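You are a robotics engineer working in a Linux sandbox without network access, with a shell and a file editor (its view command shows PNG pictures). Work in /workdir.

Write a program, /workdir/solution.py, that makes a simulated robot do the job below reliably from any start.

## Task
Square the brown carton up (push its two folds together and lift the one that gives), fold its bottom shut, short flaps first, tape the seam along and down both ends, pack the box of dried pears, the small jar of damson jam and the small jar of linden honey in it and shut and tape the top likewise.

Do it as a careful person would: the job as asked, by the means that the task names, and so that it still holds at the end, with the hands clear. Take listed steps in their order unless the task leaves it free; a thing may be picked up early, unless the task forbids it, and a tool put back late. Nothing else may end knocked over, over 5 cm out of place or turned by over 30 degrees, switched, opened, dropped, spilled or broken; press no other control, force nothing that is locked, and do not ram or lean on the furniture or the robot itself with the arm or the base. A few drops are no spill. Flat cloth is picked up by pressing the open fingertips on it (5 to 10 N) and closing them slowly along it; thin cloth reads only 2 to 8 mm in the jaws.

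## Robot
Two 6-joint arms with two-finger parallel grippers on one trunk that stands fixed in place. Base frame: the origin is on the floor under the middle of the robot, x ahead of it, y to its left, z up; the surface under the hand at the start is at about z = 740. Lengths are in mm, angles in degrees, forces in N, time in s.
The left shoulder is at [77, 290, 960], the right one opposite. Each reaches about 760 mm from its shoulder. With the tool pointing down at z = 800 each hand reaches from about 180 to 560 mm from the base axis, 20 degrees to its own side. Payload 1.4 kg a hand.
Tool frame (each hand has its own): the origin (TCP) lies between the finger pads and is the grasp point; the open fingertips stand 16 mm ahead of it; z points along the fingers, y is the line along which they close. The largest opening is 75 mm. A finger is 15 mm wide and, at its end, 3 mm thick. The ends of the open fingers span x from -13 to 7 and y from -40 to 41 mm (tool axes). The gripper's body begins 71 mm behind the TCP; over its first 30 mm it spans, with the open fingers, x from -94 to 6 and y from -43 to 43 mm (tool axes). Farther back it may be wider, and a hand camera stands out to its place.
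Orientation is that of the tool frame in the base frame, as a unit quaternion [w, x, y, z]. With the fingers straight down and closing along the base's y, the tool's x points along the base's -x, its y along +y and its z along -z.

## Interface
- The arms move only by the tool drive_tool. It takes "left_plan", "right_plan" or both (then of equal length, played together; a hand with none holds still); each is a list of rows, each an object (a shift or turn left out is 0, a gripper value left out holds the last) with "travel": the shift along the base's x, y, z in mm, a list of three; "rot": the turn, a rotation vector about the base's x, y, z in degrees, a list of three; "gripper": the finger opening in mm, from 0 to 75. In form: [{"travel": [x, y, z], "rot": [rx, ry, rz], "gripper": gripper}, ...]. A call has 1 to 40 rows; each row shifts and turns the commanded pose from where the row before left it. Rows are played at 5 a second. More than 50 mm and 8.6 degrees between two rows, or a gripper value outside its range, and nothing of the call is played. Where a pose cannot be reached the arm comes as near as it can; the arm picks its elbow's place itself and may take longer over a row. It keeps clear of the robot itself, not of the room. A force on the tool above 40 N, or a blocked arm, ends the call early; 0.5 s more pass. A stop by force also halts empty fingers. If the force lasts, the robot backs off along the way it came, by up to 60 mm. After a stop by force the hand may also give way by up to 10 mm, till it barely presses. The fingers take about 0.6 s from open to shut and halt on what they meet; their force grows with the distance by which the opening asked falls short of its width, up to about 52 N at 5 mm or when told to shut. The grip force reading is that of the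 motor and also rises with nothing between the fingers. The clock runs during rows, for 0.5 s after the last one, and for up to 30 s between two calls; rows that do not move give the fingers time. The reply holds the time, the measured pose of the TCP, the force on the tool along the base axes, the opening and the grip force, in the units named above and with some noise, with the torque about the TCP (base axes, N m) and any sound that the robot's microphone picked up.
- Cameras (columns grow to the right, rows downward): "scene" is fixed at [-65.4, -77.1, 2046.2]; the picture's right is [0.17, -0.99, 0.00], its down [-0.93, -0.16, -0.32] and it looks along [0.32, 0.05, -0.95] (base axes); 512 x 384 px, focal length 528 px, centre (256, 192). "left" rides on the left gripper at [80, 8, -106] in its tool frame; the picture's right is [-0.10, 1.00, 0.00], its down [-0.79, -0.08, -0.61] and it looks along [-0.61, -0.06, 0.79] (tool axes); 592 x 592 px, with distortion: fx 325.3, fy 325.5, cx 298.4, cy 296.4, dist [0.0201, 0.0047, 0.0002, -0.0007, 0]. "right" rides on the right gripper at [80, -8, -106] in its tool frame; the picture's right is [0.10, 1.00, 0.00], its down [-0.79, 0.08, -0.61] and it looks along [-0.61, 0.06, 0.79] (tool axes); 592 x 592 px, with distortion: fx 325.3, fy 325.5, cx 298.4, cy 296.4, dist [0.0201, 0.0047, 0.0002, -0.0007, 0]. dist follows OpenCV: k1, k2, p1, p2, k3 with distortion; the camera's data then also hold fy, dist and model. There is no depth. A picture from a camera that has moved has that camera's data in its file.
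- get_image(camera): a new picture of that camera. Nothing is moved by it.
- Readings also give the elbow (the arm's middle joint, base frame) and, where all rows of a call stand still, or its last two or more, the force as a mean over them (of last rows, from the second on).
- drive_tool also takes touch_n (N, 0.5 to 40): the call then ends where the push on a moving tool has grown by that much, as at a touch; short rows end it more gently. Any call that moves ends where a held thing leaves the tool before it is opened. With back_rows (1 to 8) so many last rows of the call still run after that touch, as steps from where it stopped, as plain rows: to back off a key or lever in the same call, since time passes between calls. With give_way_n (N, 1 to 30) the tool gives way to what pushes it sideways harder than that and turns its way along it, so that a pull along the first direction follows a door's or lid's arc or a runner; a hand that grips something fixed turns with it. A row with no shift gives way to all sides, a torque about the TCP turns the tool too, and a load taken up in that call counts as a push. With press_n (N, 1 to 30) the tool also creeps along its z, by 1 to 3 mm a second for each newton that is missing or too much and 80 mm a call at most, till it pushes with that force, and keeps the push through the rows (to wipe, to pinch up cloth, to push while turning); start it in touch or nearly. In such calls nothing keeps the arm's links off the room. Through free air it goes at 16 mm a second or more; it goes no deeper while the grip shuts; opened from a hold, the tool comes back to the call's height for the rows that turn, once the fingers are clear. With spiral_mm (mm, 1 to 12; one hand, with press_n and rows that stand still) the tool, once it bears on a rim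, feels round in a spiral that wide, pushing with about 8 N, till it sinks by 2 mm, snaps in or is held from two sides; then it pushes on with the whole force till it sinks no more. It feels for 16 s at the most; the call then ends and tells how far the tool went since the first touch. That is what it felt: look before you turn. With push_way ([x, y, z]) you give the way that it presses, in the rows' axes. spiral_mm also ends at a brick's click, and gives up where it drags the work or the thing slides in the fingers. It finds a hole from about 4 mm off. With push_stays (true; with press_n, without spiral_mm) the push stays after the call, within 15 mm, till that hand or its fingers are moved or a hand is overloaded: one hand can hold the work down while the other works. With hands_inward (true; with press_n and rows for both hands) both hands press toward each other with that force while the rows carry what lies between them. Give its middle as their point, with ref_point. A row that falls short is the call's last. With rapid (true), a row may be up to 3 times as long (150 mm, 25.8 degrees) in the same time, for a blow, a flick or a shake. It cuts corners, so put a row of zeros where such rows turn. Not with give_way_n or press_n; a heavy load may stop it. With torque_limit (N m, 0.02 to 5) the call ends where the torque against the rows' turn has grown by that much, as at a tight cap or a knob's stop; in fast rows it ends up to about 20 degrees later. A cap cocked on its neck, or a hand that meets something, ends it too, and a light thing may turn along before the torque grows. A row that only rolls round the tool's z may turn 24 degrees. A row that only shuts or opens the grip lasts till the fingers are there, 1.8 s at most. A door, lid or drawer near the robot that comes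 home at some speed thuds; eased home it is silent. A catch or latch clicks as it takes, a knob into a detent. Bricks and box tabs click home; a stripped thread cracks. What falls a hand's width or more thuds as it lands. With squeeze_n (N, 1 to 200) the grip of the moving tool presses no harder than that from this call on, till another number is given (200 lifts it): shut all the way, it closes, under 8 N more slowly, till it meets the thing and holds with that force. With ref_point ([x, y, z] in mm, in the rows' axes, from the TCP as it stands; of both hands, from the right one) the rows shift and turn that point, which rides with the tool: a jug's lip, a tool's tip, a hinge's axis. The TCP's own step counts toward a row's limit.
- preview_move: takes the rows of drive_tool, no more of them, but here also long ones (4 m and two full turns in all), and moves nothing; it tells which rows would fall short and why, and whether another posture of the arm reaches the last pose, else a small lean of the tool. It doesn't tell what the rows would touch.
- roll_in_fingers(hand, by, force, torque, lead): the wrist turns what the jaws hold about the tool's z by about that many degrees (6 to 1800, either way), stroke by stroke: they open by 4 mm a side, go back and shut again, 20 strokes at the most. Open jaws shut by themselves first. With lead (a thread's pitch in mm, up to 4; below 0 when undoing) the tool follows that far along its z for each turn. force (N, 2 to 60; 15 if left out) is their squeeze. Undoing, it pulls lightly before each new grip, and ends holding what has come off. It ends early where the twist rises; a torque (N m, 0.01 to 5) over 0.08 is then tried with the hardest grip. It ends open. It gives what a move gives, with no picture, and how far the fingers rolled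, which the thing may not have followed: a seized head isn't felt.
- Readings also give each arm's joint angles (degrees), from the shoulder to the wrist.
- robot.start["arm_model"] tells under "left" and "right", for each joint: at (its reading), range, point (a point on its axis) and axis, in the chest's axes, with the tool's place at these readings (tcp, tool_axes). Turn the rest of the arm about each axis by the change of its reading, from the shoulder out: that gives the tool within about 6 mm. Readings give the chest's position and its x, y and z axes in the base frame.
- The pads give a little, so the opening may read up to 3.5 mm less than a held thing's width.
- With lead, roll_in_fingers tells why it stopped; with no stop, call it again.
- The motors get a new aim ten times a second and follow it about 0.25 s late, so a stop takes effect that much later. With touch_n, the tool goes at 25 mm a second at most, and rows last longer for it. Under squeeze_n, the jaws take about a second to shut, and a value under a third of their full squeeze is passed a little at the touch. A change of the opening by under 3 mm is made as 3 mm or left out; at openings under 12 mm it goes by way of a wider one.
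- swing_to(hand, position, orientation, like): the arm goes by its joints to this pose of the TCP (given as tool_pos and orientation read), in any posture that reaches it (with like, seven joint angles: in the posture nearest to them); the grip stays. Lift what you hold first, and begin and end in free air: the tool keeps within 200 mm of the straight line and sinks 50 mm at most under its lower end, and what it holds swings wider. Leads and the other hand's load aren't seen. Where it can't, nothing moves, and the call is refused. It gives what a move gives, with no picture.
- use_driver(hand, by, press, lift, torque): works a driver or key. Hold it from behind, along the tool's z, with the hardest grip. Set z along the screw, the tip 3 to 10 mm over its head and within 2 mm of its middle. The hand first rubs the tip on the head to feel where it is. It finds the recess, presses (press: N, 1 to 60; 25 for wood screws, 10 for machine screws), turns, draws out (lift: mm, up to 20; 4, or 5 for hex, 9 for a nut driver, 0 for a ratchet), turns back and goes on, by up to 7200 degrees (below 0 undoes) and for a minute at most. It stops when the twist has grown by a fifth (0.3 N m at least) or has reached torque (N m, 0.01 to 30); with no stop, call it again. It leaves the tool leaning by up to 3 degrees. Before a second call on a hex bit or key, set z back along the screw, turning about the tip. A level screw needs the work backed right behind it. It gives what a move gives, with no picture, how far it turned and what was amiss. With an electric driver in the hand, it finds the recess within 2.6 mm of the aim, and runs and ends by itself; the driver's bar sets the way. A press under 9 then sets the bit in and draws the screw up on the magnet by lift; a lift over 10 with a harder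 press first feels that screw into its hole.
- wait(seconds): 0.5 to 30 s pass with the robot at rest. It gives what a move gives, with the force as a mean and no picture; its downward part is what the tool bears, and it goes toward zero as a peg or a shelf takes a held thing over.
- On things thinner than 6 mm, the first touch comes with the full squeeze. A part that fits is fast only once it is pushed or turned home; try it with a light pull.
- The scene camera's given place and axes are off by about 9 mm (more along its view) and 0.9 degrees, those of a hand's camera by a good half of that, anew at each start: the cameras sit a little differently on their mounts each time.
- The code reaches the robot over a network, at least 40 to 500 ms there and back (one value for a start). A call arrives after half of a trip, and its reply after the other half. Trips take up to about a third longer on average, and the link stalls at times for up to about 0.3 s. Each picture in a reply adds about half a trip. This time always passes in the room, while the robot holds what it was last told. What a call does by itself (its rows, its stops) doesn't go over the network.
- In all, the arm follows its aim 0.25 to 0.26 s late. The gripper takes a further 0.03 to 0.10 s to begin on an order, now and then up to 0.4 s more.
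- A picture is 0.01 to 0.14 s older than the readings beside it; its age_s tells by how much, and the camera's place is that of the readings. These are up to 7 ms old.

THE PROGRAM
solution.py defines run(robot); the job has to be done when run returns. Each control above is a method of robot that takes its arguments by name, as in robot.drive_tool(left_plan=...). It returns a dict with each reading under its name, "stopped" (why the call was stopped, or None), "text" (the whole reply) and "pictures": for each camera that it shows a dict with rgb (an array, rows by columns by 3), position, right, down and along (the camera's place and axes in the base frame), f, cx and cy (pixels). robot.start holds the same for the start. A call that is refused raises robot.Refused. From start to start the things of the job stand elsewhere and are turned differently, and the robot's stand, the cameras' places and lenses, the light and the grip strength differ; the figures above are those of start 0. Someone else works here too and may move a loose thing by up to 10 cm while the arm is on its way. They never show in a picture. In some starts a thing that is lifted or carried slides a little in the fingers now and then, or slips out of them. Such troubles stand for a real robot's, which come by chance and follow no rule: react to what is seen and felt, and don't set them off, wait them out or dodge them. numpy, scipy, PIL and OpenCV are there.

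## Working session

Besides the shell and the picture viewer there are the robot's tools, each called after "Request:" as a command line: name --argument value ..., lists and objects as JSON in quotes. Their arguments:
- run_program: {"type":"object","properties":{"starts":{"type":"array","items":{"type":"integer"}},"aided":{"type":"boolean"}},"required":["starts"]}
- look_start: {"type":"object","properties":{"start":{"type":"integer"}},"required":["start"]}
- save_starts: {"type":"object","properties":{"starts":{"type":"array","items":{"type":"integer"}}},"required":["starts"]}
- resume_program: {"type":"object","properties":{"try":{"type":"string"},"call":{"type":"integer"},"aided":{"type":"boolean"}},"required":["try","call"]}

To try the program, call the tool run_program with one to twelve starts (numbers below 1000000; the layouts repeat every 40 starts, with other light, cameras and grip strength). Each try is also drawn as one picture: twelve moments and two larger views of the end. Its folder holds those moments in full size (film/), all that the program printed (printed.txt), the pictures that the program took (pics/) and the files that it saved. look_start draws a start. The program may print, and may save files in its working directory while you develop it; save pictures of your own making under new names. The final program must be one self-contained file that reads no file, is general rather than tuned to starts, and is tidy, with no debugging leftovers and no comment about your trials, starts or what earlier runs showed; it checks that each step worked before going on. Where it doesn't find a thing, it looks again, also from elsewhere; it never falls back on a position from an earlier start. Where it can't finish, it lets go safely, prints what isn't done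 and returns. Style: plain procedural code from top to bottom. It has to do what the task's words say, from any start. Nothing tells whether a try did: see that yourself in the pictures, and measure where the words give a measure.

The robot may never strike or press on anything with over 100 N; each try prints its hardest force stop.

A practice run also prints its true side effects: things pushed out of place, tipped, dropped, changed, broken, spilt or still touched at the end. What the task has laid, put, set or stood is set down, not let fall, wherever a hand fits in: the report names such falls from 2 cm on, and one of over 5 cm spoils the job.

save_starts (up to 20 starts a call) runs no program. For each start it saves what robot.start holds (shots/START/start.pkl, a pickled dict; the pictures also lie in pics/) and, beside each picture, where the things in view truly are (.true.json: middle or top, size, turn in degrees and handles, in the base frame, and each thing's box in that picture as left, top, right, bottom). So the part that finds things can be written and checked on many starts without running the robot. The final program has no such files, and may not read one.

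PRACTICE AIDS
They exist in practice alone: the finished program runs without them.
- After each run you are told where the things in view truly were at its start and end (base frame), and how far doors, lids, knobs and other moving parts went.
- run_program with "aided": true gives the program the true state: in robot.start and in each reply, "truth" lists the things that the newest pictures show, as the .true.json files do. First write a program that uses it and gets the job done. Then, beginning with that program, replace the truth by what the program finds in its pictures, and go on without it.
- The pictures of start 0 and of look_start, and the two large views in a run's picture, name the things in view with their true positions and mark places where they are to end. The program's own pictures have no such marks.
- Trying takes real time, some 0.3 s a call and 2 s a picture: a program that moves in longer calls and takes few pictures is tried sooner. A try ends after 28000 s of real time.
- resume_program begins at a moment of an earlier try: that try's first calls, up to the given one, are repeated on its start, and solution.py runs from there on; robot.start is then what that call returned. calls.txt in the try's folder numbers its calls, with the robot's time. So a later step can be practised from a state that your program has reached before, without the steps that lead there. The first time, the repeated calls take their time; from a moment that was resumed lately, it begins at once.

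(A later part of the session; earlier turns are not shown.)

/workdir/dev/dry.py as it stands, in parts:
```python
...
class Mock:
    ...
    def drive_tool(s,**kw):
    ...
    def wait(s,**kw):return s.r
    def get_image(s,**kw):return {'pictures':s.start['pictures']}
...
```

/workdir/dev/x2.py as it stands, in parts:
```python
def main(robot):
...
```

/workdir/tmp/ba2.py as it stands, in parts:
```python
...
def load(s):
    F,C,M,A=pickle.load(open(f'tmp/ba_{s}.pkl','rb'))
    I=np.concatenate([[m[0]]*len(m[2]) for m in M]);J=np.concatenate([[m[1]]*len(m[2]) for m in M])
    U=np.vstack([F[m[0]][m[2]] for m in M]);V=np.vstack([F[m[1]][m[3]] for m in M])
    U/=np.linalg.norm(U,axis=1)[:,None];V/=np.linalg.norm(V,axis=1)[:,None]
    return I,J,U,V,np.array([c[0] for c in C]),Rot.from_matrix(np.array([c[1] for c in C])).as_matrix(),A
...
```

```bash
cd /workdir && mkdir -p dev/old && cp dev/*.py dev/old/ && cat > dev/a.py <<'E'
"""Square up a flat carton, shut and tape its bottom, pack three things in it, shut and tape its top."""
import itertools
import re

import cv2
import numpy as np
from scipy.optimize import least_squares
from scipy.spatial.transform import Rotation

X, Y, UP = np.eye(3)
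TABLE = 740.0
SIDE = {"left": 1.0, "right": -1.0}
TIP = 16 * UP                                        # the fingertips, in tool axes
JOINT_LOW = np.array([-148.0, -88, 20, -88, 2, -118])
JOINT_HIGH = np.array([173.0, 118, 175, 88, 178, 118])
LAG = np.array([0.37, 0.95, 1.0, 0.92, 0.92, 0.85])  # degrees by which friction holds a motor back
PLAY = np.array([0.19, 0.03, 0, 0.03, 0.1, 0.09])    # degrees by which a joint trails its motor
SOFT = np.array([0.72, 0.72, 0.72, 5.7, 5.7, 5.7])   # degrees that a motor gives for each N m
SAG = np.array([0.05, 0.05, 0.05, 0.38, 0.54, 0.3])  # degrees that a joint bends behind its motor for each N m
ARM = {hand: {"zero": np.zeros(6), "shift": np.zeros(3), "mount": np.zeros(6), "bias": np.zeros(6),
              "way": np.zeros(6), "load": (0, np.zeros(3))} for hand in SIDE}


class Trouble(Exception):
    """A step did not work."""


# ---------------------------------------------------------------- geometry

def vec(*values):
    return np.array(values, float)


def length(v):
    return float(np.linalg.norm(v))


def unit(v):
    return np.asarray(v, float) / length(v)


def wrap(angle, period=360):
    return (angle + period / 2) % period - period / 2


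def bearing(v):
    return float(np.degrees(np.arctan2(v[1], v[0])))


def twist(degrees):
    """The rotation matrix of a rotation vector."""
    return cv2.Rodrigues(np.radians(degrees))[0]


def turn(axis, degrees):
    return twist(unit(axis) * degrees)


def turn_between(start, end):
    return Rotation.from_matrix(end @ start.T).as_rotvec(degrees=True)


def tool(heading, dip, roll=0):
    """Tool axes whose fingers point along a heading and dip below the level; without roll the camera is below."""
    return turn(UP, heading) @ turn(Y, dip) @ turn(X, roll) @ turn(Y, 90)


def frame(z, x):
    """Tool axes with z as given and x as near as possible to the given x."""
    z = unit(z)
    x = unit(x - z * (x @ z))
    return np.column_stack([x, np.cross(z, x), z])


def block(xs, ys, zs):
    return np.array(list(itertools.product(xs, ys, zs)), float)


def drum(radius, low, high):
    return np.array([(radius * np.cos(a), radius * np.sin(a), z) for a in np.arange(20) * np.pi / 10 for z in (low, high)])


# ---------------------------------------------------------------- the arms

def joints_for(hand, p, R):
    """Joint angles for a tool pose; the elbow's falls below its range where the pose is too far."""
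    s = SIDE[hand]
    w = p - R @ vec(44, 0, 166.25) - vec(60, 300 * s, 960)
    local = turn(UP, -bearing(w)) @ R
    yaw = np.degrees(np.arcsin(np.clip(local[1, 2], -1, 1)))
    pitch = np.arctan2(-local[2, 2], local[0, 2])
    r = np.hypot(w[0], w[1]) - 20 - 74 * np.cos(pitch)
    h = w[2] + 74 * np.sin(pitch)
    d = np.hypot(r, h)
    elbow = np.arccos(np.clip((d * d - 264 ** 2 - 252.24 ** 2) / (2 * 264 * 252.24), -1, 1))
    q2 = 90 - np.degrees(np.arctan2(h, r) + np.arctan2(252.24 * np.sin(elbow), 264 + 252.24 * np.cos(elbow)))
    q3 = np.degrees(elbow) + 13.76
    y = turn(UP, -yaw) @ turn(Y, -np.degrees(pitch)) @ local[:, 1]
    return vec(-s * bearing(w), q2, q3 - max(0.0, d - 516.24), np.degrees(pitch) - q2 - q3 + 90, 90 + s * yaw,
               -s * bearing(y[1:]))


def links(hand, q):
    """At these joint angles: a point on each joint's axis and the TCP, the joints' axes, the tool's axes."""
    s = SIDE[hand]
    base = turn(UP, -s * q[0])
    upper = base @ turn(Y, q[1])
    fore = upper @ turn(Y, q[2] - 90)
    wrist = fore @ turn(Y, q[3])
    R = wrist @ tool(s * (q[4] - 90), 0, -s * q[5])
    points = np.cumsum([vec(60, 300 * s, 960), 20 * base @ X, 264 * upper @ UP, fore @ vec(245, 0, 60), 74 * wrist @ X,
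                        60 * R @ UP, R @ vec(44, 0, 106.25)], axis=0)
    return points, np.array([-s * UP, base @ Y, base @ Y, base @ Y, s * wrist @ UP, -s * R @ UP]), R


def pose_for(hand, q):
    points, _, R = links(hand, q)
    return points[-1], R


def give(hand, q, w=None):
    """How far each joint lies off its motor, and each motor off its command, under weight, load and push."""
    points, axes, R = links(hand, q)
    weight, middle = ARM[hand]["load"]

    def torque(point, force):
        return np.cross(axes, point - points[:6]) @ force / 1000

    own = sum(torque((points[i] + points[i + 1]) / 2, -n * UP) * (np.arange(6) <= i)
              for i, n in enumerate((0, 13, 9, 6, 4, 5)))
    outer = torque(points[-1] + R @ middle, -weight * UP)
    if w:
        outer = outer + torque(points[-1] + R @ w["spot"], -w["push"])
    slack = vec(0, 0.29, 0, 0, 0, 0) * np.tanh(own + outer)
    return ARM[hand]["zero"] + SAG * (own + outer) + slack, SOFT * outer


def true_pose(hand, q):
    p, R = pose_for(hand, q)
    return p + ARM[hand]["shift"], R


def joints(hand, w):
    return joints_for(hand, w["p"] - ARM[hand]["shift"], w["R"])


def margin(hand, *waypoints):
    """How many degrees the joints stay within their ranges at these waypoints."""
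    q = np.array([joints(hand, w) for w in waypoints]) - ARM[hand]["zero"]
    return min((q - JOINT_LOW).min(), (JOINT_HIGH - q).min())


def note(reply):
    """Take in the readings of a reply."""
    for hand, arm in ARM.items():
        read = Rotation.from_quat(np.roll(reply[hand + "_orientation"], -1)).as_matrix()
        arm["read"] = (vec(*reply[hand + "_tool_pos"]), read)
        arm["motors"] = np.delete(vec(*reply[hand + "_joint angles"]), 2)
        arm["q"] = arm["motors"] + give(hand, arm["motors"], arm.get("goal"))[0] - PLAY * arm["way"]
        arm["p"], arm["R"] = true_pose(hand, arm["q"])
        arm["gap"] = reply[hand + "_opening"]
        arm["force"] = vec(*reply[hand + "_wrist_force"])


def where(hand, spot=TIP):
    return ARM[hand]["p"] + ARM[hand]["R"] @ spot


def start_afresh(hand):
    """Go on from where the hand is, as the robot does after a stop."""
    arm = ARM[hand]
    arm.update(aim=arm["read"], goal=at(where(hand), arm["R"]), way=np.zeros(6))


def at(point, R, grip=None, push=(0, 0, 0), spot=TIP):
    """A waypoint: the tool's point `spot` is at `point` and exerts the force `push`."""
    spot = np.asarray(spot, float)
    return {"p": point - R @ spot, "R": R, "grip": grip, "push": np.asarray(push, float), "spot": spot}


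def moved(w, shift=(0, 0, 0), grip=None, push=(0, 0, 0)):
    return dict(w, p=w["p"] + shift, grip=grip, push=np.asarray(push, float))


def between(a, b, t):
    spot = b["spot"]
    return at((1 - t) * (a["p"] + a["R"] @ spot) + t * (b["p"] + b["R"] @ spot),
              twist(t * turn_between(a["R"], b["R"])) @ a["R"], b["grip"], (1 - t) * a["push"] + t * b["push"], spot)


def swing(hand, w, start=None):
    """Waypoints that lead to w with all joints turning evenly."""
    a, b = joints(hand, start or ARM[hand]["goal"]), joints(hand, w)
    n = int(np.abs(b - a).max() / 15) + 1
    return [at(*true_pose(hand, a + (b - a) * i / n), w["grip"], spot=(0, 0, 0)) for i in range(1, n)] + [w]


def play(robot, aims):
    """Drive through the commands (place, axes, opening) of one or both hands; gives the replies' text."""
    done, count, text = 0, len(next(iter(aims.values()))), ""
    while done < count:
        plans, sources = {hand: [] for hand in aims}, []
        while done < count:
            shifts = {hand: aims[hand][done][0] - ARM[hand]["aim"][0] for hand in aims}
            turns = {hand: turn_between(ARM[hand]["aim"][1], aims[hand][done][1]) for hand in aims}
            n = 1 + int(max(max(length(shifts[hand]) / 49, length(turns[hand]) / 8.5) for hand in aims))
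            if len(sources) + n > 40:
                break
            for hand in aims:
                p, R, opening = aims[hand][done]
                row = {"travel": (shifts[hand] / n).tolist(), "rot": (turns[hand] / n).tolist()}
                plans[hand] += [row if opening is None else dict(row, gripper=float(opening))] * n
                ARM[hand]["aim"] = (p, R)
            sources += [done] * n
            done += 1
        reply = robot.drive_tool(**{hand + "_plan": rows for hand, rows in plans.items()})
        note(reply)
        text += reply["text"]
        if reply["stopped"]:
            let_go = re.search(r"row (\d+).*left the tool", reply["stopped"])
            for hand in aims:
                start_afresh(hand)
            if not let_go:
                raise Trouble("a move was stopped (%s)" % reply["stopped"])
            done = sources[min(int(let_go.group(1)), len(sources)) - 1]
    return text


def command(hand, q, w, way):
    """The pose to ask for so that the soft joints, turning this way, come to q."""
    bend, yielding = give(hand, q, w)
    led = q - bend - yielding + (LAG + PLAY) * way + ARM[hand]["bias"]
    return pose_for(hand, np.clip(led, JOINT_LOW + 1, JOINT_HIGH - 1)) + (w["grip"],)


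def go(robot, left=None, right=None, speed=150, spin=35, exact=False):
    """Play the waypoints of one or both hands. With `exact`, in free air, take out the error at the end."""
    paths = {hand: [w] if isinstance(w, dict) else list(w) for hand, w in (("left", left), ("right", right)) if w}
    count = max(len(path) for path in paths.values()) + (2 if exact else 0)
    paths = {hand: [ARM[hand]["goal"]] + path + path[-1:] * (count - len(path)) for hand, path in paths.items()}
    aims, ways = {hand: [] for hand in paths}, {hand: ARM[hand]["way"] for hand in paths}
    last = {hand: joints(hand, path[0]) for hand, path in paths.items()}
    for k in range(count):
        n = max(max(length(b["p"] - a["p"]) * 5 / speed, length(turn_between(a["R"], b["R"])) * 5 / spin,
                    length(b["push"] - a["push"]) / 2) for a, b in (path[k:k + 2] for path in paths.values()))
        n = int(n + 0.999) or 1
        for (hand, path), i in itertools.product(paths.items(), range(n)):
            w = between(path[k], path[k + 1], (i + 1) / n)
            q = joints(hand, w)
            if margin(hand, w) < -5:
                raise Trouble("the %s hand cannot reach %s" % (hand, w["p"].round()))
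            ways[hand] = np.clip(ways[hand] + (q - last[hand]) / 0.15, -1, 1)
            aims[hand].append(command(hand, q, w, ways[hand]))
            last[hand] = q
    state = {hand: {"goal": dict(path[-1], grip=None), "way": ways[hand]} for hand, path in paths.items()}
    for hand in paths:
        ARM[hand].update(state[hand])
    text = play(robot, aims)
    for hand in paths:
        ARM[hand].update(state[hand])
    if exact:
        settle(robot, last)
    return text


def settle(robot, goals):
    """Lead on the joints that stopped short of their goals, and lead back those that ran past them."""
    for _ in range(3):
        aims = {}
        for hand, q in goals.items():
            arm = ARM[hand]
            goal, short = arm["goal"], np.clip(q - arm["q"], -1.5, 1.5)
            if length(goal["p"] + goal["R"] @ goal["spot"] - where(hand, goal["spot"])) > 2.5:
                back = (short * arm["way"] <= 0) & (np.abs(short) > 0.2)
                arm["way"] = np.where(back, 0.5 * np.sign(short), arm["way"])
                arm["bias"] = np.clip(arm["bias"] + np.where(back, 0.4, 0.7) * short, -1.5, 1.5)
                aims[hand] = [command(hand, q, goal, arm["way"])] * 3
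        if aims:
            play(robot, aims)


def grip(robot, hand, opening, squeeze=200):
    """Move the fingers alone; gives the opening that they come to."""
    note(robot.drive_tool(**{hand + "_plan": [{"gripper": float(opening)}] * 4}, squeeze_n=squeeze))
    return ARM[hand]["gap"]


def pause(robot, seconds):
    note(robot.wait(seconds=seconds))
E
cat > dev/b.py <<'E'


# ---------------------------------------------------------------- cameras

FINGER = [np.vstack([block((-7, 7), (0, 3), (16,)), block((-55, 7), (0, 16), (-35,))]),
          np.vstack([block((-55, 7), (0, 16), (-35,)), block((-95, 7), (0, 30), (-60, -50))])]
BODY = block((-94, 6), (-43, 43), (-85, -60))
MOTOR = drum(34, -200, -85) - 44 * X
BOOM = np.vstack([block((0,), (-10, 10), (-125, -105)), block((70, 100), (-22, 22), (-127, -97))])


def placed(solids, p, R):
    return [solid @ R.T + p for solid in solids]


def gripper_solids(opening):
    return [(part + opening / 2 * Y) * vec(1, side, 1) for part in FINGER for side in (1, -1)] + [BODY]


def arm_solids(hand, own):
    """The arm's parts as convex solids; to its own camera, only those ahead of it."""
    arm = ARM[hand]
    solids = placed(gripper_solids(arm["gap"]) + ([] if own else [MOTOR, BOOM]), arm["p"], arm["R"])
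    if not own:
        points, cube = links(hand, arm["q"])[0] + arm["shift"], block((-40, 40), (-40, 40), (-40, 40))
        solids += [np.vstack([points[i] + cube, points[i + 1] + cube]) for i in (1, 2, 3)]
    return solids


def pixels(view, points):
    """Columns, rows and depths of points in a view."""
    local = (points - view["place"]) @ view["axes"]
    depth = local[..., 2]
    return view["centre"] + view["f"] * local[..., :2] / np.maximum(depth, 10)[..., None], depth


def outline(view, solids, corner=(0, 0), size=None):
    """The pixels that convex solids cover in a view, or in a part of it."""
    mask = np.zeros(size or view["rgb"].shape[:2], np.uint8)
    for solid in solids:
        spots, depth = pixels(view, solid)
        if depth.max() > 10:
            cv2.fillConvexPoly(mask, cv2.convexHull(np.int32((spots - corner) * 16)), 1, shift=4)
    return mask


def camera_pose(shot):
    """Where a hand's camera truly was, given its place by the readings and the arm's state then."""
    hand, motors = shot["camera"], shot["motors"]
    p0, R0 = pose_for(hand, motors)
    p, R = true_pose(hand, motors + shot["bend"] + ARM[hand]["zero"])
    mount = ARM[hand]["mount"]
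    return p + R @ (R0.T @ (shot["told"][0] - p0) + mount[:3]), R @ twist(mount[3:]) @ R0.T @ shot["told"][1]


def aim_view(view):
    """Set a view's true pose, and the pixels in it that the arms do not hide."""
    view["place"], view["axes"] = camera_pose(view) if view["camera"] in ARM else view["told"]
    hidden = outline(view, [solid for hand in ARM for solid in arm_solids(hand, hand == view["camera"])])
    view["open"] = (cv2.dilate(hidden, np.ones((13, 13), np.uint8)) == 0) & view["rgb"].any(axis=2)


def take(robot, camera):
    """A picture, freed of distortion, with its camera's data."""
    picture = robot.get_image(camera=camera)["pictures"][camera]
    f, centre, rgb = picture["f"], vec(picture["cx"], picture["cy"]), np.ascontiguousarray(picture["rgb"])
    if "dist" in picture:
        lens, plain = (vec((f, 0, centre[0]), (0, fy, centre[1]), (0, 0, 1)) for fy in (picture["fy"], f))
        rgb = cv2.undistort(rgb, lens, vec(*picture["dist"]), None, plain)
    axes = Rotation.from_matrix(np.column_stack([picture[k] for k in ("right", "down", "along")])).as_matrix()
    view = {"camera": camera, "rgb": rgb, "f": f, "centre": centre, "told": (vec(*picture["position"]), axes)}
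    if camera in ARM:
        arm = ARM[camera]
        view.update(motors=arm["motors"], bend=arm["q"] - arm["motors"] - arm["zero"])
    aim_view(view)
    return view


def matches(views):
    """Pairs of sight lines, in their cameras' axes, that show the same detail in two views."""
    sift, found, pairs = cv2.SIFT_create(1500, contrastThreshold=0.02), [], []
    for view in views:
        mask = cv2.erode(np.uint8(view["open"]), np.ones((25, 25), np.uint8))
        keys, traits = sift.detectAndCompute(cv2.cvtColor(view["rgb"], cv2.COLOR_RGB2GRAY), mask)
        spots = (vec(*[key.pt for key in keys]).reshape(-1, 2) - view["centre"]) / view["f"]
        found.append((spots, np.sqrt(traits / traits.sum(1, keepdims=True)) if keys else None))
    for i, j in itertools.combinations(range(len(views)), 2):
        if min(len(found[i][0]), len(found[j][0])) < 12:
            continue
        apart = 1 - found[i][1] @ found[j][1].T
        best, two = apart.argmin(1), np.partition(apart, 1, axis=1)
        good = (two[:, 0] < 0.56 * two[:, 1]) & (apart.argmin(0)[best] == np.arange(len(best)))
        u, v = found[i][0][good], found[j][0][best[good]]
        agree = cv2.findEssentialMat(u, v, np.eye(3), cv2.RANSAC, 0.999, 0.003)[1] if len(u) >= 12 else None
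        if agree is not None and np.count_nonzero(agree) >= 12:
            kept = np.flatnonzero(agree)
            pairs += [(i, j, unit([*u[k], 1]), unit([*v[k], 1])) for k in kept[::1 + len(kept) // 60]]
    return [np.array(column) for column in zip(*pairs)]


def set_errors(errors):
    """Put in each arm's joint zeros, shift and camera mount; a hand that points down ahead reads nearly true."""
    ahead = vec(-10, 20, 85, 75, 90, -10)
    for hand, own in zip(ARM, errors.reshape(2, 15)):
        ARM[hand].update(zero=own[:6], mount=own[9:])
        ARM[hand]["shift"] = own[6:9] + pose_for(hand, ahead)[0] - pose_for(hand, ahead + give(hand, ahead)[0])[0]


def calibrate(views):
    """Find the arms' errors that make matching sight lines meet; gives the points where they do, or None."""
    pairs = matches(views)
    if not pairs or len(pairs[0]) < 200:
        return None
    first, second, u0, v0 = pairs
    usual = np.tile([0.2, 0.2, 0.2, 3, 3, 3, 2.5, 2.5, 2.5, 3.5, 3.5, 3.5, 0.35, 0.35, 0.35], 2)

    def lines(x):
        set_errors(x * usual)
        places, axes = (np.array(column) for column in zip(*map(camera_pose, views)))
        u, v = np.einsum("nij,nj->ni", axes[first], u0), np.einsum("nij,nj->ni", axes[second], v0)
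        base, normal = places[second] - places[first], np.cross(u, v)
        miss = 325 * (normal * base).sum(1) / np.sqrt((np.cross(base, u) ** 2 + np.cross(base, v) ** 2).sum(1))
        spread = (normal ** 2).sum(1)
        return miss, spread, places[first] + u * ((np.cross(base, v) * normal).sum(1) / spread)[:, None]

    def costs(x, blur):
        miss = lines(x)[0] / blur
        return np.r_[np.sign(miss) * np.sqrt(np.log1p(miss ** 2) * 600 / len(miss)), x]

    x = np.zeros(30)
    for blur in (10, 3, 1):
        x = least_squares(costs, x, args=(blur,), max_nfev=12).x
    miss, spread, points = lines(x)
    return points[(np.abs(miss) < 1) & (spread > 0.04)] if np.median(np.abs(miss)) < 0.7 else None
E
cat > dev/dbg.py <<'E'


import os,time,pickle,sys,traceback,builtins
np.set_printoptions(precision=1,suppress=True,linewidth=170)
TR={};DRY=False;SHOTS=[]
class Spy:
    def __init__(s,robot):
        s.r=robot;s.start=robot.start;s.Refused=robot.Refused;s.n=0;s.t=0;s.log=[];s.k=0
        s.upd(robot.start)
    def upd(s,r):
        if 'truth' in r:
            for t in TR.values(): t['old']=True
            for t in r['truth']: TR[t['name'].replace('brown carton ','')]=dict(t)
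    def __getattr__(s,name):
        def f(**kw):
            r=getattr(s.r,name)(**kw);s.n+=1;s.upd(r)
            if 'time_s' in r:
                s.t=r['time_s']
                extra=[l for l in r['text'].split('\n') if not l.startswith(('left_','right_','chest','time_s','truth')) and 'joints allow' not in l]
                if extra and not DRY: print('   !',s.n,' | '.join(extra)[:260])
            s.log.append((s.n,name,{k:v for k,v in r.items() if k not in('pictures','text')},{h:dict(ARM[h]) for h in ARM}))
            return r
        return f
def tr():
    o=[]
    for n,t in TR.items():
        if t.get('old'): continue
        if n=='brown carton': o.insert(0,'C%s y%d t%s'%([int(x) for x in t['centre']],t['yaw'],t.get('tilt')))
        elif 'now' in t: o.append(''.join(w[0] for w in n.replace('back','K').split()[:2])+'%d'%t['now'])
    return ' '.join(sorted([x for x in o if x[2:]!='0'],key=lambda s:(s[0]!='C',s[1],s[0])))
_take=take
def take(robot,camera):
    v=_take(robot,camera)
    if not DRY:
        d={k:x for k,x in v.items() if not(isinstance(x,np.ndarray) and x.size>100) and k!='maps'}
        d.update(png=cv2.imencode('.png',v['rgb'])[1],openp=np.packbits(v['open']),n=robot.n,truth={k:dict(t) for k,t in TR.items()},arm={h:dict(ARM[h]) for h in ARM},by=[f.name for f in traceback.extract_stack()][-6:-1])
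        SHOTS.append(d)
    return v
def snap(robot,label,cams=('scene',)):
    for c in cams:
        g=take(robot,c);robot.k+=1
        cv2.imwrite('s%02d_%s_%s.png'%(robot.k,label,c[0]),g['rgb'][:,:,::-1])
    print(robot.n,label,tr())
def st(h):
    a=ARM[h];g=a['goal'];return '%s p%s e%s F%s g%.0f'%(h[0],where(h,g['spot']).round(),(where(h,g['spot'])-g['p']-g['R']@g['spot']).round(),a['force'].round(),a['gap'])
KEEP=['ARM','TR','ROOM']
def mark(robot,name,**kw):
    pickle.dump(({k:globals()[k] for k in KEEP if k in globals()},kw,robot.n),open('mark_%s.pkl'%name,'wb'));print('MARK',name,'call',robot.n,'t=%d'%robot.t,tr())
def restore(robot,path):
    g,kw,robot.n=pickle.load(open('/workdir/runs/'+path,'rb'))
    for k in g: globals()[k].update(g[k])
    if not DRY and 'time_s' in robot.start: note(robot.start)
    return kw
def print(*a):
    t=' '.join(str(x) for x in a)
    if DRY: builtins.print(t)
    else: open('out.txt','a').write(t+'\n')
_run=globals().get('run')
def run(robot):
    robot=Spy(robot)
    if 'time_s' in robot.start:
        note(robot.start)
        for h in ARM: start_afresh(h)
    try: main(robot)
    except Exception: print(' '.join('%s line %d'%(f.name,f.lineno) for f in traceback.extract_tb(sys.exc_info()[2])),repr(sys.exc_info()[1]))
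    print('END call',robot.n,'t=%d'%robot.t,'cpu=%d'%time.process_time())
    pickle.dump(robot.log,open('log.pkl','wb'));pickle.dump(SHOTS,open('shots.pkl','wb'))
def standing(sign=1):
    t=TR['brown carton'];W=turn(UP,t['yaw']);c=vec(*t['centre'])+sign*72*W[:,1];c[2]=0;return [c,W]
E
cat > tmp/L.py <<'E'
# load dev modules for offline work:  from L import *
import os,glob,pickle,json,sys,time
for _f in 'abcd':
    if os.path.exists(f'/workdir/dev/{_f}.py'): exec(compile(open(f'/workdir/dev/{_f}.py').read(),f'/workdir/dev/{_f}.py','exec'))
np.set_printoptions(precision=1,suppress=True,linewidth=170)
def shots(run):
    S=pickle.load(open(glob.glob(f'/workdir/runs/{run}')[0]+'/shots.pkl','rb'))
    for d in S:
        d['rgb']=cv2.imdecode(d.pop('png'),1);h,w=d['rgb'].shape[:2];d['open']=np.unpackbits(d['openp'])[:h*w].reshape(h,w)>0;d['maps']={}
    return S
def draw(view,solids,col=(0,255,0),im=None):
    im=view['rgb'][:,:,::-1].copy() if im is None else im
    for s in solids:
        p,d=pixels(view,s)
        if d.min()>10: cv2.polylines(im,[cv2.convexHull(np.int32(p*16))],True,col,1,cv2.LINE_AA,4)
    return im
def grid(ims,cols,scale=1,out='/workdir/tmp/m.png'):
    ims=[cv2.resize(i if i.ndim==3 else cv2.cvtColor(i,8),None,fx=scale,fy=scale,interpolation=cv2.INTER_AREA if scale<1 else cv2.INTER_CUBIC) for i in ims]
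    h=max(i.shape[0] for i in ims);w=max(i.shape[1] for i in ims)
    ims=[np.pad(i,((0,h-i.shape[0]),(0,w-i.shape[1]),(0,0))) for i in ims];ims+=[ims[0]*0]*(-len(ims)%cols)
    cv2.imwrite(out,np.vstack([np.hstack(ims[i:i+cols]) for i in range(0,len(ims),cols)]))
def text(im,t): im=np.ascontiguousarray(im);cv2.putText(im,str(t),(4,22),0,0.7,(0,255,255),2);return im
E
cat > tmp/t.py <<'E'
from L import *
print({(c,tuple(sorted(p)),p.get('model'),p['rgb'].shape) for s in range(40) for c,p in pickle.load(open(f'shots/{s}/start.pkl','rb'))['pictures'].items()})
SURVEY=[((300,150,985),(-15,88,0)),((430,190,930),(0,75,25)),((450,230,960),(-45,45,-70)),((440,400,980),(-55,65,-20)),((400,330,950),(-25,50,60)),((330,370,990),(0,85,0))]
for h,s in SIDE.items():
  prev=at(vec(310,110*s,954),tool(0,90))
  for p,(a,e,r) in SURVEY:
    w=at(vec(*p)*vec(1,s,1),tool(a*s,e,r*s));path=swing(h,w,prev);prev=w
    P=np.vstack([np.vstack(placed(gripper_solids(0)+[MOTOR,BOOM],x['p'],x['R'])) for x in path])
    if s>0: print(joints(h,w).round(),round(margin(h,w)),P.min(0).round(),P.max(0).round(),(w['p']+w['R']@vec(80,0,-106)).round())
E
python3 tmp/t.py
```

```text
{('scene', ('age_s', 'along', 'cx', 'cy', 'down', 'f', 'position', 'rgb', 'right'), None, (384, 512, 3)), ('left', ('age_s', 'along', 'cx', 'cy', 'dist', 'down', 'f', 'fy', 'model', 'position', 'rgb', 'right'), 'radial', (592, 592, 3)), ('right', ('age_s', 'along', 'cx', 'cy', 'dist', 'down', 'f', 'fy', 'model', 'position', 'rgb', 'right'), 'radial', (592, 592, 3))}
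[30. 10. 89. 79. 91. 15.] 9 [193.  76. 970.] [ 403.  198. 1204.] [ 219.  172. 1104.]
[20. 21. 87. 58. 95. -6.] 30 [245.  93. 928.] [ 510.  252. 1182.] [ 328.  224. 1029.]
[ -7.   8. 110.  31.  56.  28.] 54 [290. 164. 925.] [ 511.  389. 1155.] [ 322.  252. 1027.]
[-21.  27.  68.  79.  66. -54.] 9 [297. 253. 955.] [ 522.  517. 1208.] [ 349.  482. 1059.]
[ -9. -16. 131.  30.  69. -88.] 30 [246. 253. 946.] [ 505.  512. 1206.] [ 330.  439. 1018.]
[-13.   6.  91.  77.  89. -13.] 11 [214. 259. 946.] [ 431.  471. 1212.] [ 240.  370. 1105.]
```

```bash
cd /workdir
cat > mk.sh <<'E'
cd /workdir; cat $(ls dev/[abcd].py) dev/dbg.py "$@" > solution.py; [ -n "$NODRY" ] && python3 -m py_compile solution.py || python3 dev/dry.py
E
cat > dev/x.py <<'E'
SURVEY=[((300,150,985),(-15,85,0)),((430,190,930),(0,75,25)),((450,230,960),(-45,45,-90)),((440,400,970),(-55,60,-20)),((400,330,950),(-25,50,60)),((330,370,990),(0,83,0))]
def main(robot):
    V=[]
    for p,(a,e,r) in SURVEY:
        go(robot,**{h:swing(h,at(vec(*p)*vec(1,s,1),tool(a*s,e,r*s),0)) for h,s in SIDE.items()},speed=250,spin=45)
        pause(robot,0.7)
        V+=[take(robot,h) for h in SIDE]
    V.append(take(robot,'scene'))
    if not DRY:
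        t=time.process_time();P=calibrate(V[:-1]);print('cal',None if P is None else len(P),time.process_time()-t)
        for h in ARM: print(h,ARM[h]['zero'],ARM[h]['shift'],ARM[h]['mount'])
    pause(robot,0.5)
    for h in ARM: ARM[h]['goal']=at(where(h),ARM[h]['R'])
    for R in (tool(0,85,0),tool(-45,85,0),tool(-90,85,0)):
        n=robot.n
        go(robot,left=swing('left',at(vec(400,40,870),R,60)),right=swing('right',at(vec(420,-130,900),tool(75,15,0),75)),exact=True)
        print(robot.n-n,st('left'),st('right'));take(robot,'right')
E
./mk.sh dev/x.py
```

```text
dry left [-30. -18.  66.  29.  54. -88.] [ 41.  42. 132.  77.  96.  47.] t=41
dry right [-24. -18.  72. -17.  21. -88.] [ 32.  25. 135.  77.  96.  47.] t=41
```

Request:
run_program --starts '[4,25,26,36]' --aided true

```text
start 4: the program ran to its end; ended at 56 s after 37 calls; force stops 0; side effects: none; picture: runs/044_start4/film.png
truly, at the start (base frame, mm): brown carton middle [523.0, -143.0, 742.0], turned -105.0 degrees; box of dried pears middle [673.0, 13.0, 770.0], turned -91.0 degrees; brown carton inside top [480.0, -131.0, 813.0], turned -105.0 degrees; small jar of damson jam middle [579.0, 44.0, 776.0], turned 55.0 degrees; small jar of linden honey middle [430.0, 24.0, 776.0], turned -134.0 degrees; brown carton back bottom flap middle [404.0, -256.0, 751.0], turned to 0.0 degrees (shut 90.0, open 0.0); brown carton front bottom flap middle [440.0, -121.0, 742.0], turned to 0.0 degrees (shut 90.0, open 0.0); brown carton left bottom flap middle [451.0, -93.0, 748.0], turned to 0.0 degrees (shut 90.0, open 0.0); brown carton right bottom flap middle [400.0, -286.0, 744.0], turned to -0.0 degrees (shut 90.0, open 0.0); brown carton back wall middle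 [487.0, -278.0, 751.0], turned to 178.0 degrees (shut 90.0, open 0.0); brown carton left wall middle [531.0, -114.0, 748.0], turned to 2.0 degrees (shut 90.0, open 0.0); folded green t-shirt middle [527.0, 640.0, 771.0], turned -89.0 degrees; brown carton back top flap middle [571.0, -300.0, 751.0], turned to 0.0 degrees (shut 90.0, open 0.0); brown carton left top flap middle [611.0, -135.0, 748.0], turned to 0.0 degrees (shut 90.0, open 0.0); brown carton front top flap middle [607.0, -165.0, 742.0], turned to 0.0 degrees (shut 90.0, open 0.0); folded blue t-shirt middle [530.0, 645.0, 750.0], turned -91.0 degrees
truly, at the end (base frame, mm): brown carton middle [523.0, -143.0, 742.0], turned -105.0 degrees; box of dried pears middle [673.0, 13.0, 770.0], turned -91.0 degrees; brown carton inside top [480.0, -131.0, 813.0], turned -105.0 degrees; small jar of damson jam middle [579.0, 44.0, 776.0], turned 55.0 degrees; small jar of linden honey middle [430.0, 24.0, 776.0], turned -134.0 degrees; brown carton front bottom flap middle [440.0, -121.0, 742.0], turned to 0.0 degrees (shut 90.0, open 0.0); brown carton left bottom flap middle [451.0, -93.0, 748.0], turned to 0.0 degrees (shut 90.0, open 0.0); brown carton back bottom flap middle [404.0, -256.0, 751.0], turned to 0.0 degrees (shut 90.0, open 0.0); brown carton left wall middle [531.0, -114.0, 748.0], turned to 2.0 degrees (shut 90.0, open 0.0); brown carton back wall middle [487.0, -278.0, 751.0], turned to 178.0 degrees (shut 90.0, open 0.0); brown carton left top flap middle [611.0, -135.0, 748.0], turned to 0.0 degrees (shut 90.0, open 0.0); brown carton front top flap middle [607.0, -165.0, 742.0], turned to 0.0 degrees (shut 90.0, open 0.0); brown carton back top flap middle [571.0, -300.0, 751.0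], turned to 0.0 degrees (shut 90.0, open 0.0); carton leaflet middle [832.0, -159.0, 873.0], turned -93.0 degrees
truly, parts that move: brown carton back bottom flap turns from 90 (shut) to 0 (open) degrees: 0 at the start, 0 to 0 on the way, 0 at the end; brown carton front bottom flap turns from 90 (shut) to 0 (open) degrees: 0 at the start, 0 to 0 on the way, 0 at the end; brown carton left bottom flap turns from 90 (shut) to 0 (open) degrees: 0 at the start, 0 to 0 on the way, 0 at the end; brown carton right bottom flap turns from 90 (shut) to 0 (open) degrees: -0 at the start, -0 to -0 on the way, -0 at the end; brown carton back wall turns from 90 (shut) to 0 (open) degrees: 178 at the start, 178 to 178 on the way, 178 at the end; brown carton left wall turns from 90 (shut) to 0 (open) degrees: 2 at the start, 2 to 2 on the way, 2 at the end; brown carton back top flap turns from 90 (shut) to 0 (open) degrees: 0 at the start, 0 to 0 on the way, 0 at the end; brown carton left top flap turns from 90 (shut) to 0 (open) degrees: 0 at the start, 0 to 0 on the way, 0 at the end

start 25: the program ran to its end; ended at 49 s after 36 calls; force stops 0; side effects: none; picture: runs/044_start25/film.png
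truly, at the start (base frame, mm): brown carton middle [281.0, -49.0, 742.0], turned -80.0 degrees; box of dried pears middle [419.0, 227.0, 770.0], turned -57.0 degrees; brown carton inside top [237.0, -57.0, 813.0], turned -80.0 degrees; small jar of damson jam middle [308.0, 115.0, 776.0], turned 14.0 degrees; small jar of linden honey middle [267.0, 294.0, 776.0], turned -75.0 degrees; brown carton left wall middle [276.0, -20.0, 748.0], turned to 2.0 degrees (shut 90.0, open 0.0); brown carton left bottom flap middle [195.0, -34.0, 748.0], turned to 0.0 degrees (shut 90.0, open 0.0); brown carton front bottom flap middle [196.0, -64.0, 742.0], turned to 0.0 degrees (shut 90.0, open 0.0); brown carton left top flap middle [357.0, -5.0, 748.0], turned to 0.0 degrees (shut 90.0, open 0.0); brown carton front top flap middle [366.0, -34.0, 742.0], turned to 0.0 degrees (shut 90.0, open 0.0); brown carton back wall middle [305.0, -187.0, 751.0], turned to 178.0 degrees (shut 90.0, open 0.0); brown carton back bottom flap middle [220.0, -202.0, 751.0], turned to 0.0 degrees (shut 90.0, open 0.0); brown carton back top flap middle [391.0, -172.0, 751.0], turned to 0.0 degrees (shut 90.0, open 0.0); carton leaflet middle [642.0, -106.0, 873.0], turned -92.0 degrees; red tape gun middle [357.0, -406.0, 769.0], turned 22.0 degrees
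truly, at the end (base frame, mm): box of dried pears middle [419.0, 227.0, 770.0], turned -57.0 degrees; brown carton inside top [237.0, -57.0, 813.0], turned -80.0 degrees; small jar of damson jam middle [308.0, 115.0, 776.0], turned 14.0 degrees; small jar of linden honey middle [267.0, 294.0, 776.0], turned -75.0 degrees; brown carton left top flap middle [357.0, -5.0, 748.0], turned to 0.0 degrees (shut 90.0, open 0.0); brown carton back top flap middle [391.0, -172.0, 751.0], turned to 0.0 degrees (shut 90.0, open 0.0); brown carton front top flap middle [366.0, -34.0, 742.0], turned to 0.0 degrees (shut 90.0, open 0.0); brown carton back wall middle [305.0, -187.0, 751.0], turned to 178.0 degrees (shut 90.0, open 0.0); brown carton left wall middle [276.0, -20.0, 748.0], turned to 2.0 degrees (shut 90.0, open 0.0); carton leaflet middle [642.0, -106.0, 873.0], turned -92.0 degrees; brown carton back bottom flap middle [220.0, -202.0, 751.0], turned to 0.0 degrees (shut 90.0, open 0.0); brown carton left bottom flap middle [195.0, -34.0, 748.0], turned to 0.0 degrees (shut 90.0, open 0.0); brown carton front bottom flap middle [196.0, -64.0, 742.0], turned to 0.0 degrees (shut 90.0, open 0.0); red tape gun middle [357.0, -406.0, 769.0], turned 22.0 degrees
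truly, parts that move: brown carton left wall turns from 90 (shut) to 0 (open) degrees: 2 at the start, 2 to 2 on the way, 2 at the end; brown carton left bottom flap turns from 90 (shut) to 0 (open) degrees: 0 at the start, 0 to 0 on the way, 0 at the end; brown carton front bottom flap turns from 90 (shut) to 0 (open) degrees: 0 at the start, 0 to 0 on the way, 0 at the end; brown carton left top flap turns from 90 (shut) to 0 (open) degrees: 0 at the start, 0 to 0 on the way, 0 at the end; brown carton front top flap turns from 90 (shut) to 0 (open) degrees: 0 at the start, 0 to 0 on the way, 0 at the end; brown carton back wall turns from 90 (shut) to 0 (open) degrees: 178 at the start, 178 to 178 on the way, 178 at the end; brown carton back bottom flap turns from 90 (shut) to 0 (open) degrees: 0 at the start, 0 to 0 on the way, 0 at the end; brown carton back top flap turns from 90 (shut) to 0 (open) degrees: 0 at the start, 0 to 0 on the way, 0 at the end

start 26: the program ran to its end; ended at 56 s after 38 calls; force stops 0; side effects: none; picture: runs/044_start26/film.png
truly, at the start (base frame, mm): brown carton middle [395.0, -90.0, 742.0], turned -90.0 degrees; box of dried pears middle [530.0, 161.0, 770.0], turned -70.0 degrees; brown carton inside top [350.0, -90.0, 813.0], turned -90.0 degrees; small jar of damson jam middle [318.0, 69.0, 776.0], turned -15.0 degrees; small jar of linden honey middle [430.0, 153.0, 776.0], turned -70.0 degrees; brown carton front bottom flap middle [309.0, -90.0, 742.0], turned to 0.0 degrees (shut 90.0, open 0.0); brown carton back bottom flap middle [309.0, -230.0, 751.0], turned to 0.0 degrees (shut 90.0, open 0.0); brown carton left bottom flap middle [313.0, -60.0, 748.0], turned to 0.0 degrees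 (shut 90.0, open 0.0); brown carton back wall middle [395.0, -230.0, 751.0], turned to 178.0 degrees (shut 90.0, open 0.0); brown carton left wall middle [395.0, -60.0, 748.0], turned to 2.0 degrees (shut 90.0, open 0.0); brown carton left top flap middle [477.0, -60.0, 748.0], turned to 0.0 degrees (shut 90.0, open 0.0); brown carton front top flap middle [481.0, -90.0, 742.0], turned to 0.0 degrees (shut 90.0, open 0.0); brown carton back top flap middle [481.0, -230.0, 751.0], turned to 0.0 degrees (shut 90.0, open 0.0); folded green t-shirt middle [377.0, 740.0, 771.0], turned -89.0 degrees; folded blue t-shirt middle [380.0, 745.0, 750.0], turned -91.0 degrees; red tape gun middle [409.0, -476.0, 769.0], turned 10.0 degrees
truly, at the end (base frame, mm): brown carton middle [395.0, -90.0, 742.0], turned -90.0 degrees; box of dried pears middle [530.0, 161.0, 770.0], turned -70.0 degrees; brown carton inside top [350.0, -90.0, 813.0], turned -90.0 degrees; small jar of damson jam middle [318.0, 69.0, 776.0], turned -15.0 degrees; small jar of linden honey middle [430.0, 153.0, 776.0], turned -70.0 degrees; brown carton left wall middle [395.0, -60.0, 748.0], turned to 2.0 degrees (shut 90.0, open 0.0); brown carton back wall middle [395.0, -230.0, 751.0], turned to 178.0 degrees (shut 90.0, open 0.0); brown carton front top flap middle [481.0, -90.0, 742.0], turned to 0.0 degrees (shut 90.0, open 0.0); brown carton left top flap middle [477.0, -60.0, 748.0], turned to 0.0 degrees (shut 90.0, open 0.0); brown carton back top flap middle [481.0, -230.0, 751.0], turned to 0.0 degrees (shut 90.0, open 0.0); brown carton left bottom flap middle [313.0, -60.0, 748.0], turned to 0.0 degrees (shut 90.0, open 0.0); brown carton front bottom flap middle [309.0, -90.0, 742.0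], turned to 0.0 degrees (shut 90.0, open 0.0); brown carton back bottom flap middle [309.0, -230.0, 751.0], turned to 0.0 degrees (shut 90.0, open 0.0); carton leaflet middle [774.0, -160.0, 873.0], turned -90.0 degrees; red tape gun middle [409.0, -476.0, 769.0], turned 10.0 degrees
truly, parts that move: brown carton front bottom flap turns from 90 (shut) to 0 (open) degrees: 0 at the start, 0 to 0 on the way, 0 at the end; brown carton back bottom flap turns from 90 (shut) to 0 (open) degrees: 0 at the start, 0 to 0 on the way, 0 at the end; brown carton left bottom flap turns from 90 (shut) to 0 (open) degrees: 0 at the start, 0 to 0 on the way, 0 at the end; brown carton back wall turns from 90 (shut) to 0 (open) degrees: 178 at the start, 178 to 178 on the way, 178 at the end; brown carton left wall turns from 90 (shut) to 0 (open) degrees: 2 at the start, 2 to 2 on the way, 2 at the end; brown carton left top flap turns from 90 (shut) to 0 (open) degrees: 0 at the start, 0 to 0 on the way, 0 at the end; brown carton front top flap turns from 90 (shut) to 0 (open) degrees: 0 at the start, 0 to 0 on the way, 0 at the end; brown carton back top flap turns from 90 (shut) to 0 (open) degrees: 0 at the start, 0 to 0 on the way, 0 at the end

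start 36: the program ran to its end; ended at 55 s after 40 calls; force stops 0; side effects: none; picture: runs/044_start36/film.png
truly, at the start (base frame, mm): brown carton middle [396.0, -208.0, 742.0], turned -76.0 degrees; box of dried pears middle [406.0, 32.0, 770.0], turned -81.0 degrees; brown carton inside top [352.0, -219.0, 813.0], turned -76.0 degrees; small jar of damson jam middle [570.0, -117.0, 776.0], turned -27.0 degrees; small jar of linden honey middle [272.0, 84.0, 776.0], turned 138.0 degrees; brown carton back bottom flap middle [345.0, -365.0, 751.0], turned to 0.0 degrees (shut 90.0, open 0.0); brown carton front bottom flap middle [312.0, -229.0, 742.0], turned to 0.0 degrees (shut 90.0, open 0.0); brown carton left bottom flap middle [308.0, -199.0, 748.0], turned to 0.0 degrees (shut 90.0, open 0.0); brown carton back wall middle [429.0, -344.0, 751.0], turned to 178.0 degrees (shut 90.0, open 0.0); brown carton left wall middle [389.0, -179.0, 748.0], turned to 2.0 degrees (shut 90.0, open 0.0); brown carton back top flap middle [513.0, -324.0, 751.0], turned to 0.0 degrees (shut 90.0, open 0.0); brown carton front top flap middle [480.0, -188.0, 742.0], turned to 0.0 degrees (shut 90.0, open 0.0); brown carton left top flap middle [469.0, -160.0, 748.0], turned to 0.0 degrees (shut 90.0, open 0.0); red tape gun middle [403.0, -588.0, 769.0], turned -12.0 degrees; carton leaflet middle [778.0, -313.0, 873.0], turned -93.0 degrees
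truly, at the end (base frame, mm): box of dried pears middle [406.0, 32.0, 770.0], turned -81.0 degrees; brown carton inside top [352.0, -219.0, 813.0], turned -76.0 degrees; small jar of damson jam middle [570.0, -117.0, 776.0], turned -27.0 degrees; small jar of linden honey middle [272.0, 84.0, 776.0], turned 138.0 degrees; brown carton left wall middle [389.0, -179.0, 748.0], turned to 2.0 degrees (shut 90.0, open 0.0); brown carton left top flap middle [469.0, -160.0, 748.0], turned to 0.0 degrees (shut 90.0, open 0.0); brown carton front top flap middle [480.0, -188.0, 742.0], turned to 0.0 degrees (shut 90.0, open 0.0); brown carton left bottom flap middle [308.0, -199.0, 748.0], turned to 0.0 degrees (shut 90.0, open 0.0); brown carton front bottom flap middle [312.0, -229.0, 742.0], turned to 0.0 degrees (shut 90.0, open 0.0); brown carton back wall middle [429.0, -344.0, 751.0], turned to 178.0 degrees (shut 90.0, open 0.0); brown carton back top flap middle [513.0, -324.0, 751.0], turned to 0.0 degrees (shut 90.0, open 0.0); brown carton back bottom flap middle [345.0, -365.0, 751.0], turned to 0.0 degrees (shut 90.0, open 0.0); carton leaflet middle [778.0, -313.0, 873.0], turned -93.0 degrees
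truly, parts that move: brown carton back bottom flap turns from 90 (shut) to 0 (open) degrees: 0 at the start, 0 to 0 on the way, 0 at the end; brown carton front bottom flap turns from 90 (shut) to 0 (open) degrees: 0 at the start, 0 to 0 on the way, 0 at the end; brown carton left bottom flap turns from 90 (shut) to 0 (open) degrees: 0 at the start, 0 to 0 on the way, 0 at the end; brown carton back wall turns from 90 (shut) to 0 (open) degrees: 178 at the start, 178 to 178 on the way, 178 at the end; brown carton left wall turns from 90 (shut) to 0 (open) degrees: 2 at the start, 2 to 2 on the way, 2 at the end; brown carton back top flap turns from 90 (shut) to 0 (open) degrees: 0 at the start, 0 to 0 on the way, 0 at the end; brown carton front top flap turns from 90 (shut) to 0 (open) degrees: 0 at the start, 0 to 0 on the way, 0 at the end; brown carton left top flap turns from 90 (shut) to 0 (open) degrees: 0 at the start, 0 to 0 on the way, 0 at the end
```

```bash
cd /workdir; cat runs/044*/out.txt
```

```text
cal 669 5.0036493
left [-0.   0.1 -0.1 -1.   0.2  2.1] [-4.1  1.1  5.8] [ 4.   3.2 -0.7 -0.1  0.2 -0.1]
right [-0.1  0.3 -0.  -3.1  0.8 -0.6] [-10.6   4.5   7.7] [ 2.5 -3.1 -3.7  0.1  0.5  0. ]
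1 l p[399.  38. 871.] e[-1. -2.  1.] F[-4.  3. -2.] g59 r p[ 420. -130.  898.] e[-0. -0. -2.] F[ 1. -1.  2.] g75
2 l p[400.  38. 871.] e[ 0. -2.  1.] F[-4.  4. -0.] g59 r p[ 420. -129.  899.] e[-0.  1. -1.] F[-3.  1.  1.] g75
4 l p[400.  39. 871.] e[ 0. -1.  1.] F[ 1. -1. -1.] g59 r p[ 420. -129.  899.] e[ 0.  1. -1.] F[-2.  0.  0.] g75
END call 36 t=48 cpu=6
cal 434 5.379315180000001
left [-0.  -0.   0.   3.   1.7  0.4] [12.2 -2.1 -0.1] [ 1.8 -0.2 -0.9 -0.5 -0.3  0. ]
right [-0.2  0.2 -0.1  3.2 -3.6  2.2] [ 13.8 -13.7   3.1] [ 0.9  1.1 -2.9 -0.6 -0.1  0. ]
2 l p[400.  38. 871.] e[-0. -2.  1.] F[-0.  0.  1.] g60 r p[ 420. -131.  898.] e[-0. -1. -2.] F[ 0. -0.  2.] g75
3 l p[400.  40. 870.] e[ 0.  0. -0.] F[ 1. -0.  2.] g60 r p[ 418. -131.  899.] e[-2. -1. -1.] F[-1. -1.  2.] g75
4 l p[401.  40. 870.] e[ 1.  0. -0.] F[ 0.  0. -2.] g60 r p[ 421. -130.  902.] e[1. 0. 2.] F[-0. -1.  2.] g75
END call 38 t=56 cpu=6
cal 456 5.379138952
left [-0.1 -0.  -0.   0.7 -2.2  1.3] [2.1 7.7 4.5] [ 0.5 -1.3  3.1 -0.   0.3  0. ]
right [-0.1  0.  -0.3  0.3  0.9 -3.3] [1.6 5.3 2.1] [-8.   2.2 -0.2 -0.1  0.4 -0.1]
3 l p[401.  39. 872.] e[ 1. -1.  2.] F[-1.  0. -0.] g60 r p[ 419. -129.  899.] e[-1.  1. -1.] F[-2. -1.  1.] g75
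4 l p[399.  41. 869.] e[-1.  1. -1.] F[-3.  2. -1.] g60 r p[ 419. -129.  899.] e[-1.  1. -1.] F[-2.  0.  1.] g75
4 l p[401.  38. 872.] e[ 1. -2.  2.] F[ 1. -1.  1.] g60 r p[ 419. -129.  899.] e[-1.  1. -1.] F[-3. -1.  2.] g75
END call 40 t=54 cpu=6
cal 558 5.875228377
left [-0.   0.1 -0.   2.7  1.6  0.9] [13.1 -2.8  0.7] [ 1.   1.   2.6  0.1 -0.4 -0.1]
right [ 0.1  0.2 -0.2 -3.   4.6  1.6] [-11.1  15.    6.9] [-1.6 -4.3  0.1  0.3  0.2  0.1]
3 l p[401.  38. 871.] e[ 1. -2.  1.] F[-0. -0.  2.] g60 r p[ 419. -130.  898.] e[-1. -0. -2.] F[-3.  2.  0.] g75
2 l p[400.  41. 869.] e[ 0.  1. -1.] F[-1.  0.  1.] g60 r p[ 419. -130.  898.] e[-1.  0. -2.] F[-2.  0. -0.] g75
3 l p[400.  41. 870.] e[ 0.  1. -0.] F[ 0. -0. -1.] g60 r p[ 420. -130.  899.] e[-0.  0. -1.] F[-2.  1.  0.] g75
END call 37 t=55 cpu=7
```

```bash
cd /workdir && cat > tmp/t.py <<'E'
from L import *
ims=[]
for r in ('044_start4','044_start26'):
  for v in shots(r)[-3:]:
    ARM.update(v['arm']);v['rgb']=(255*(v['rgb']/255)**0.6).astype('uint8');ims.append(draw(v,arm_solids('left',False)[:7]+arm_solids('right',True))[::-1,::-1])
grid(ims,3)
E
python3 tmp/t.py
```

```text
(no output)
```

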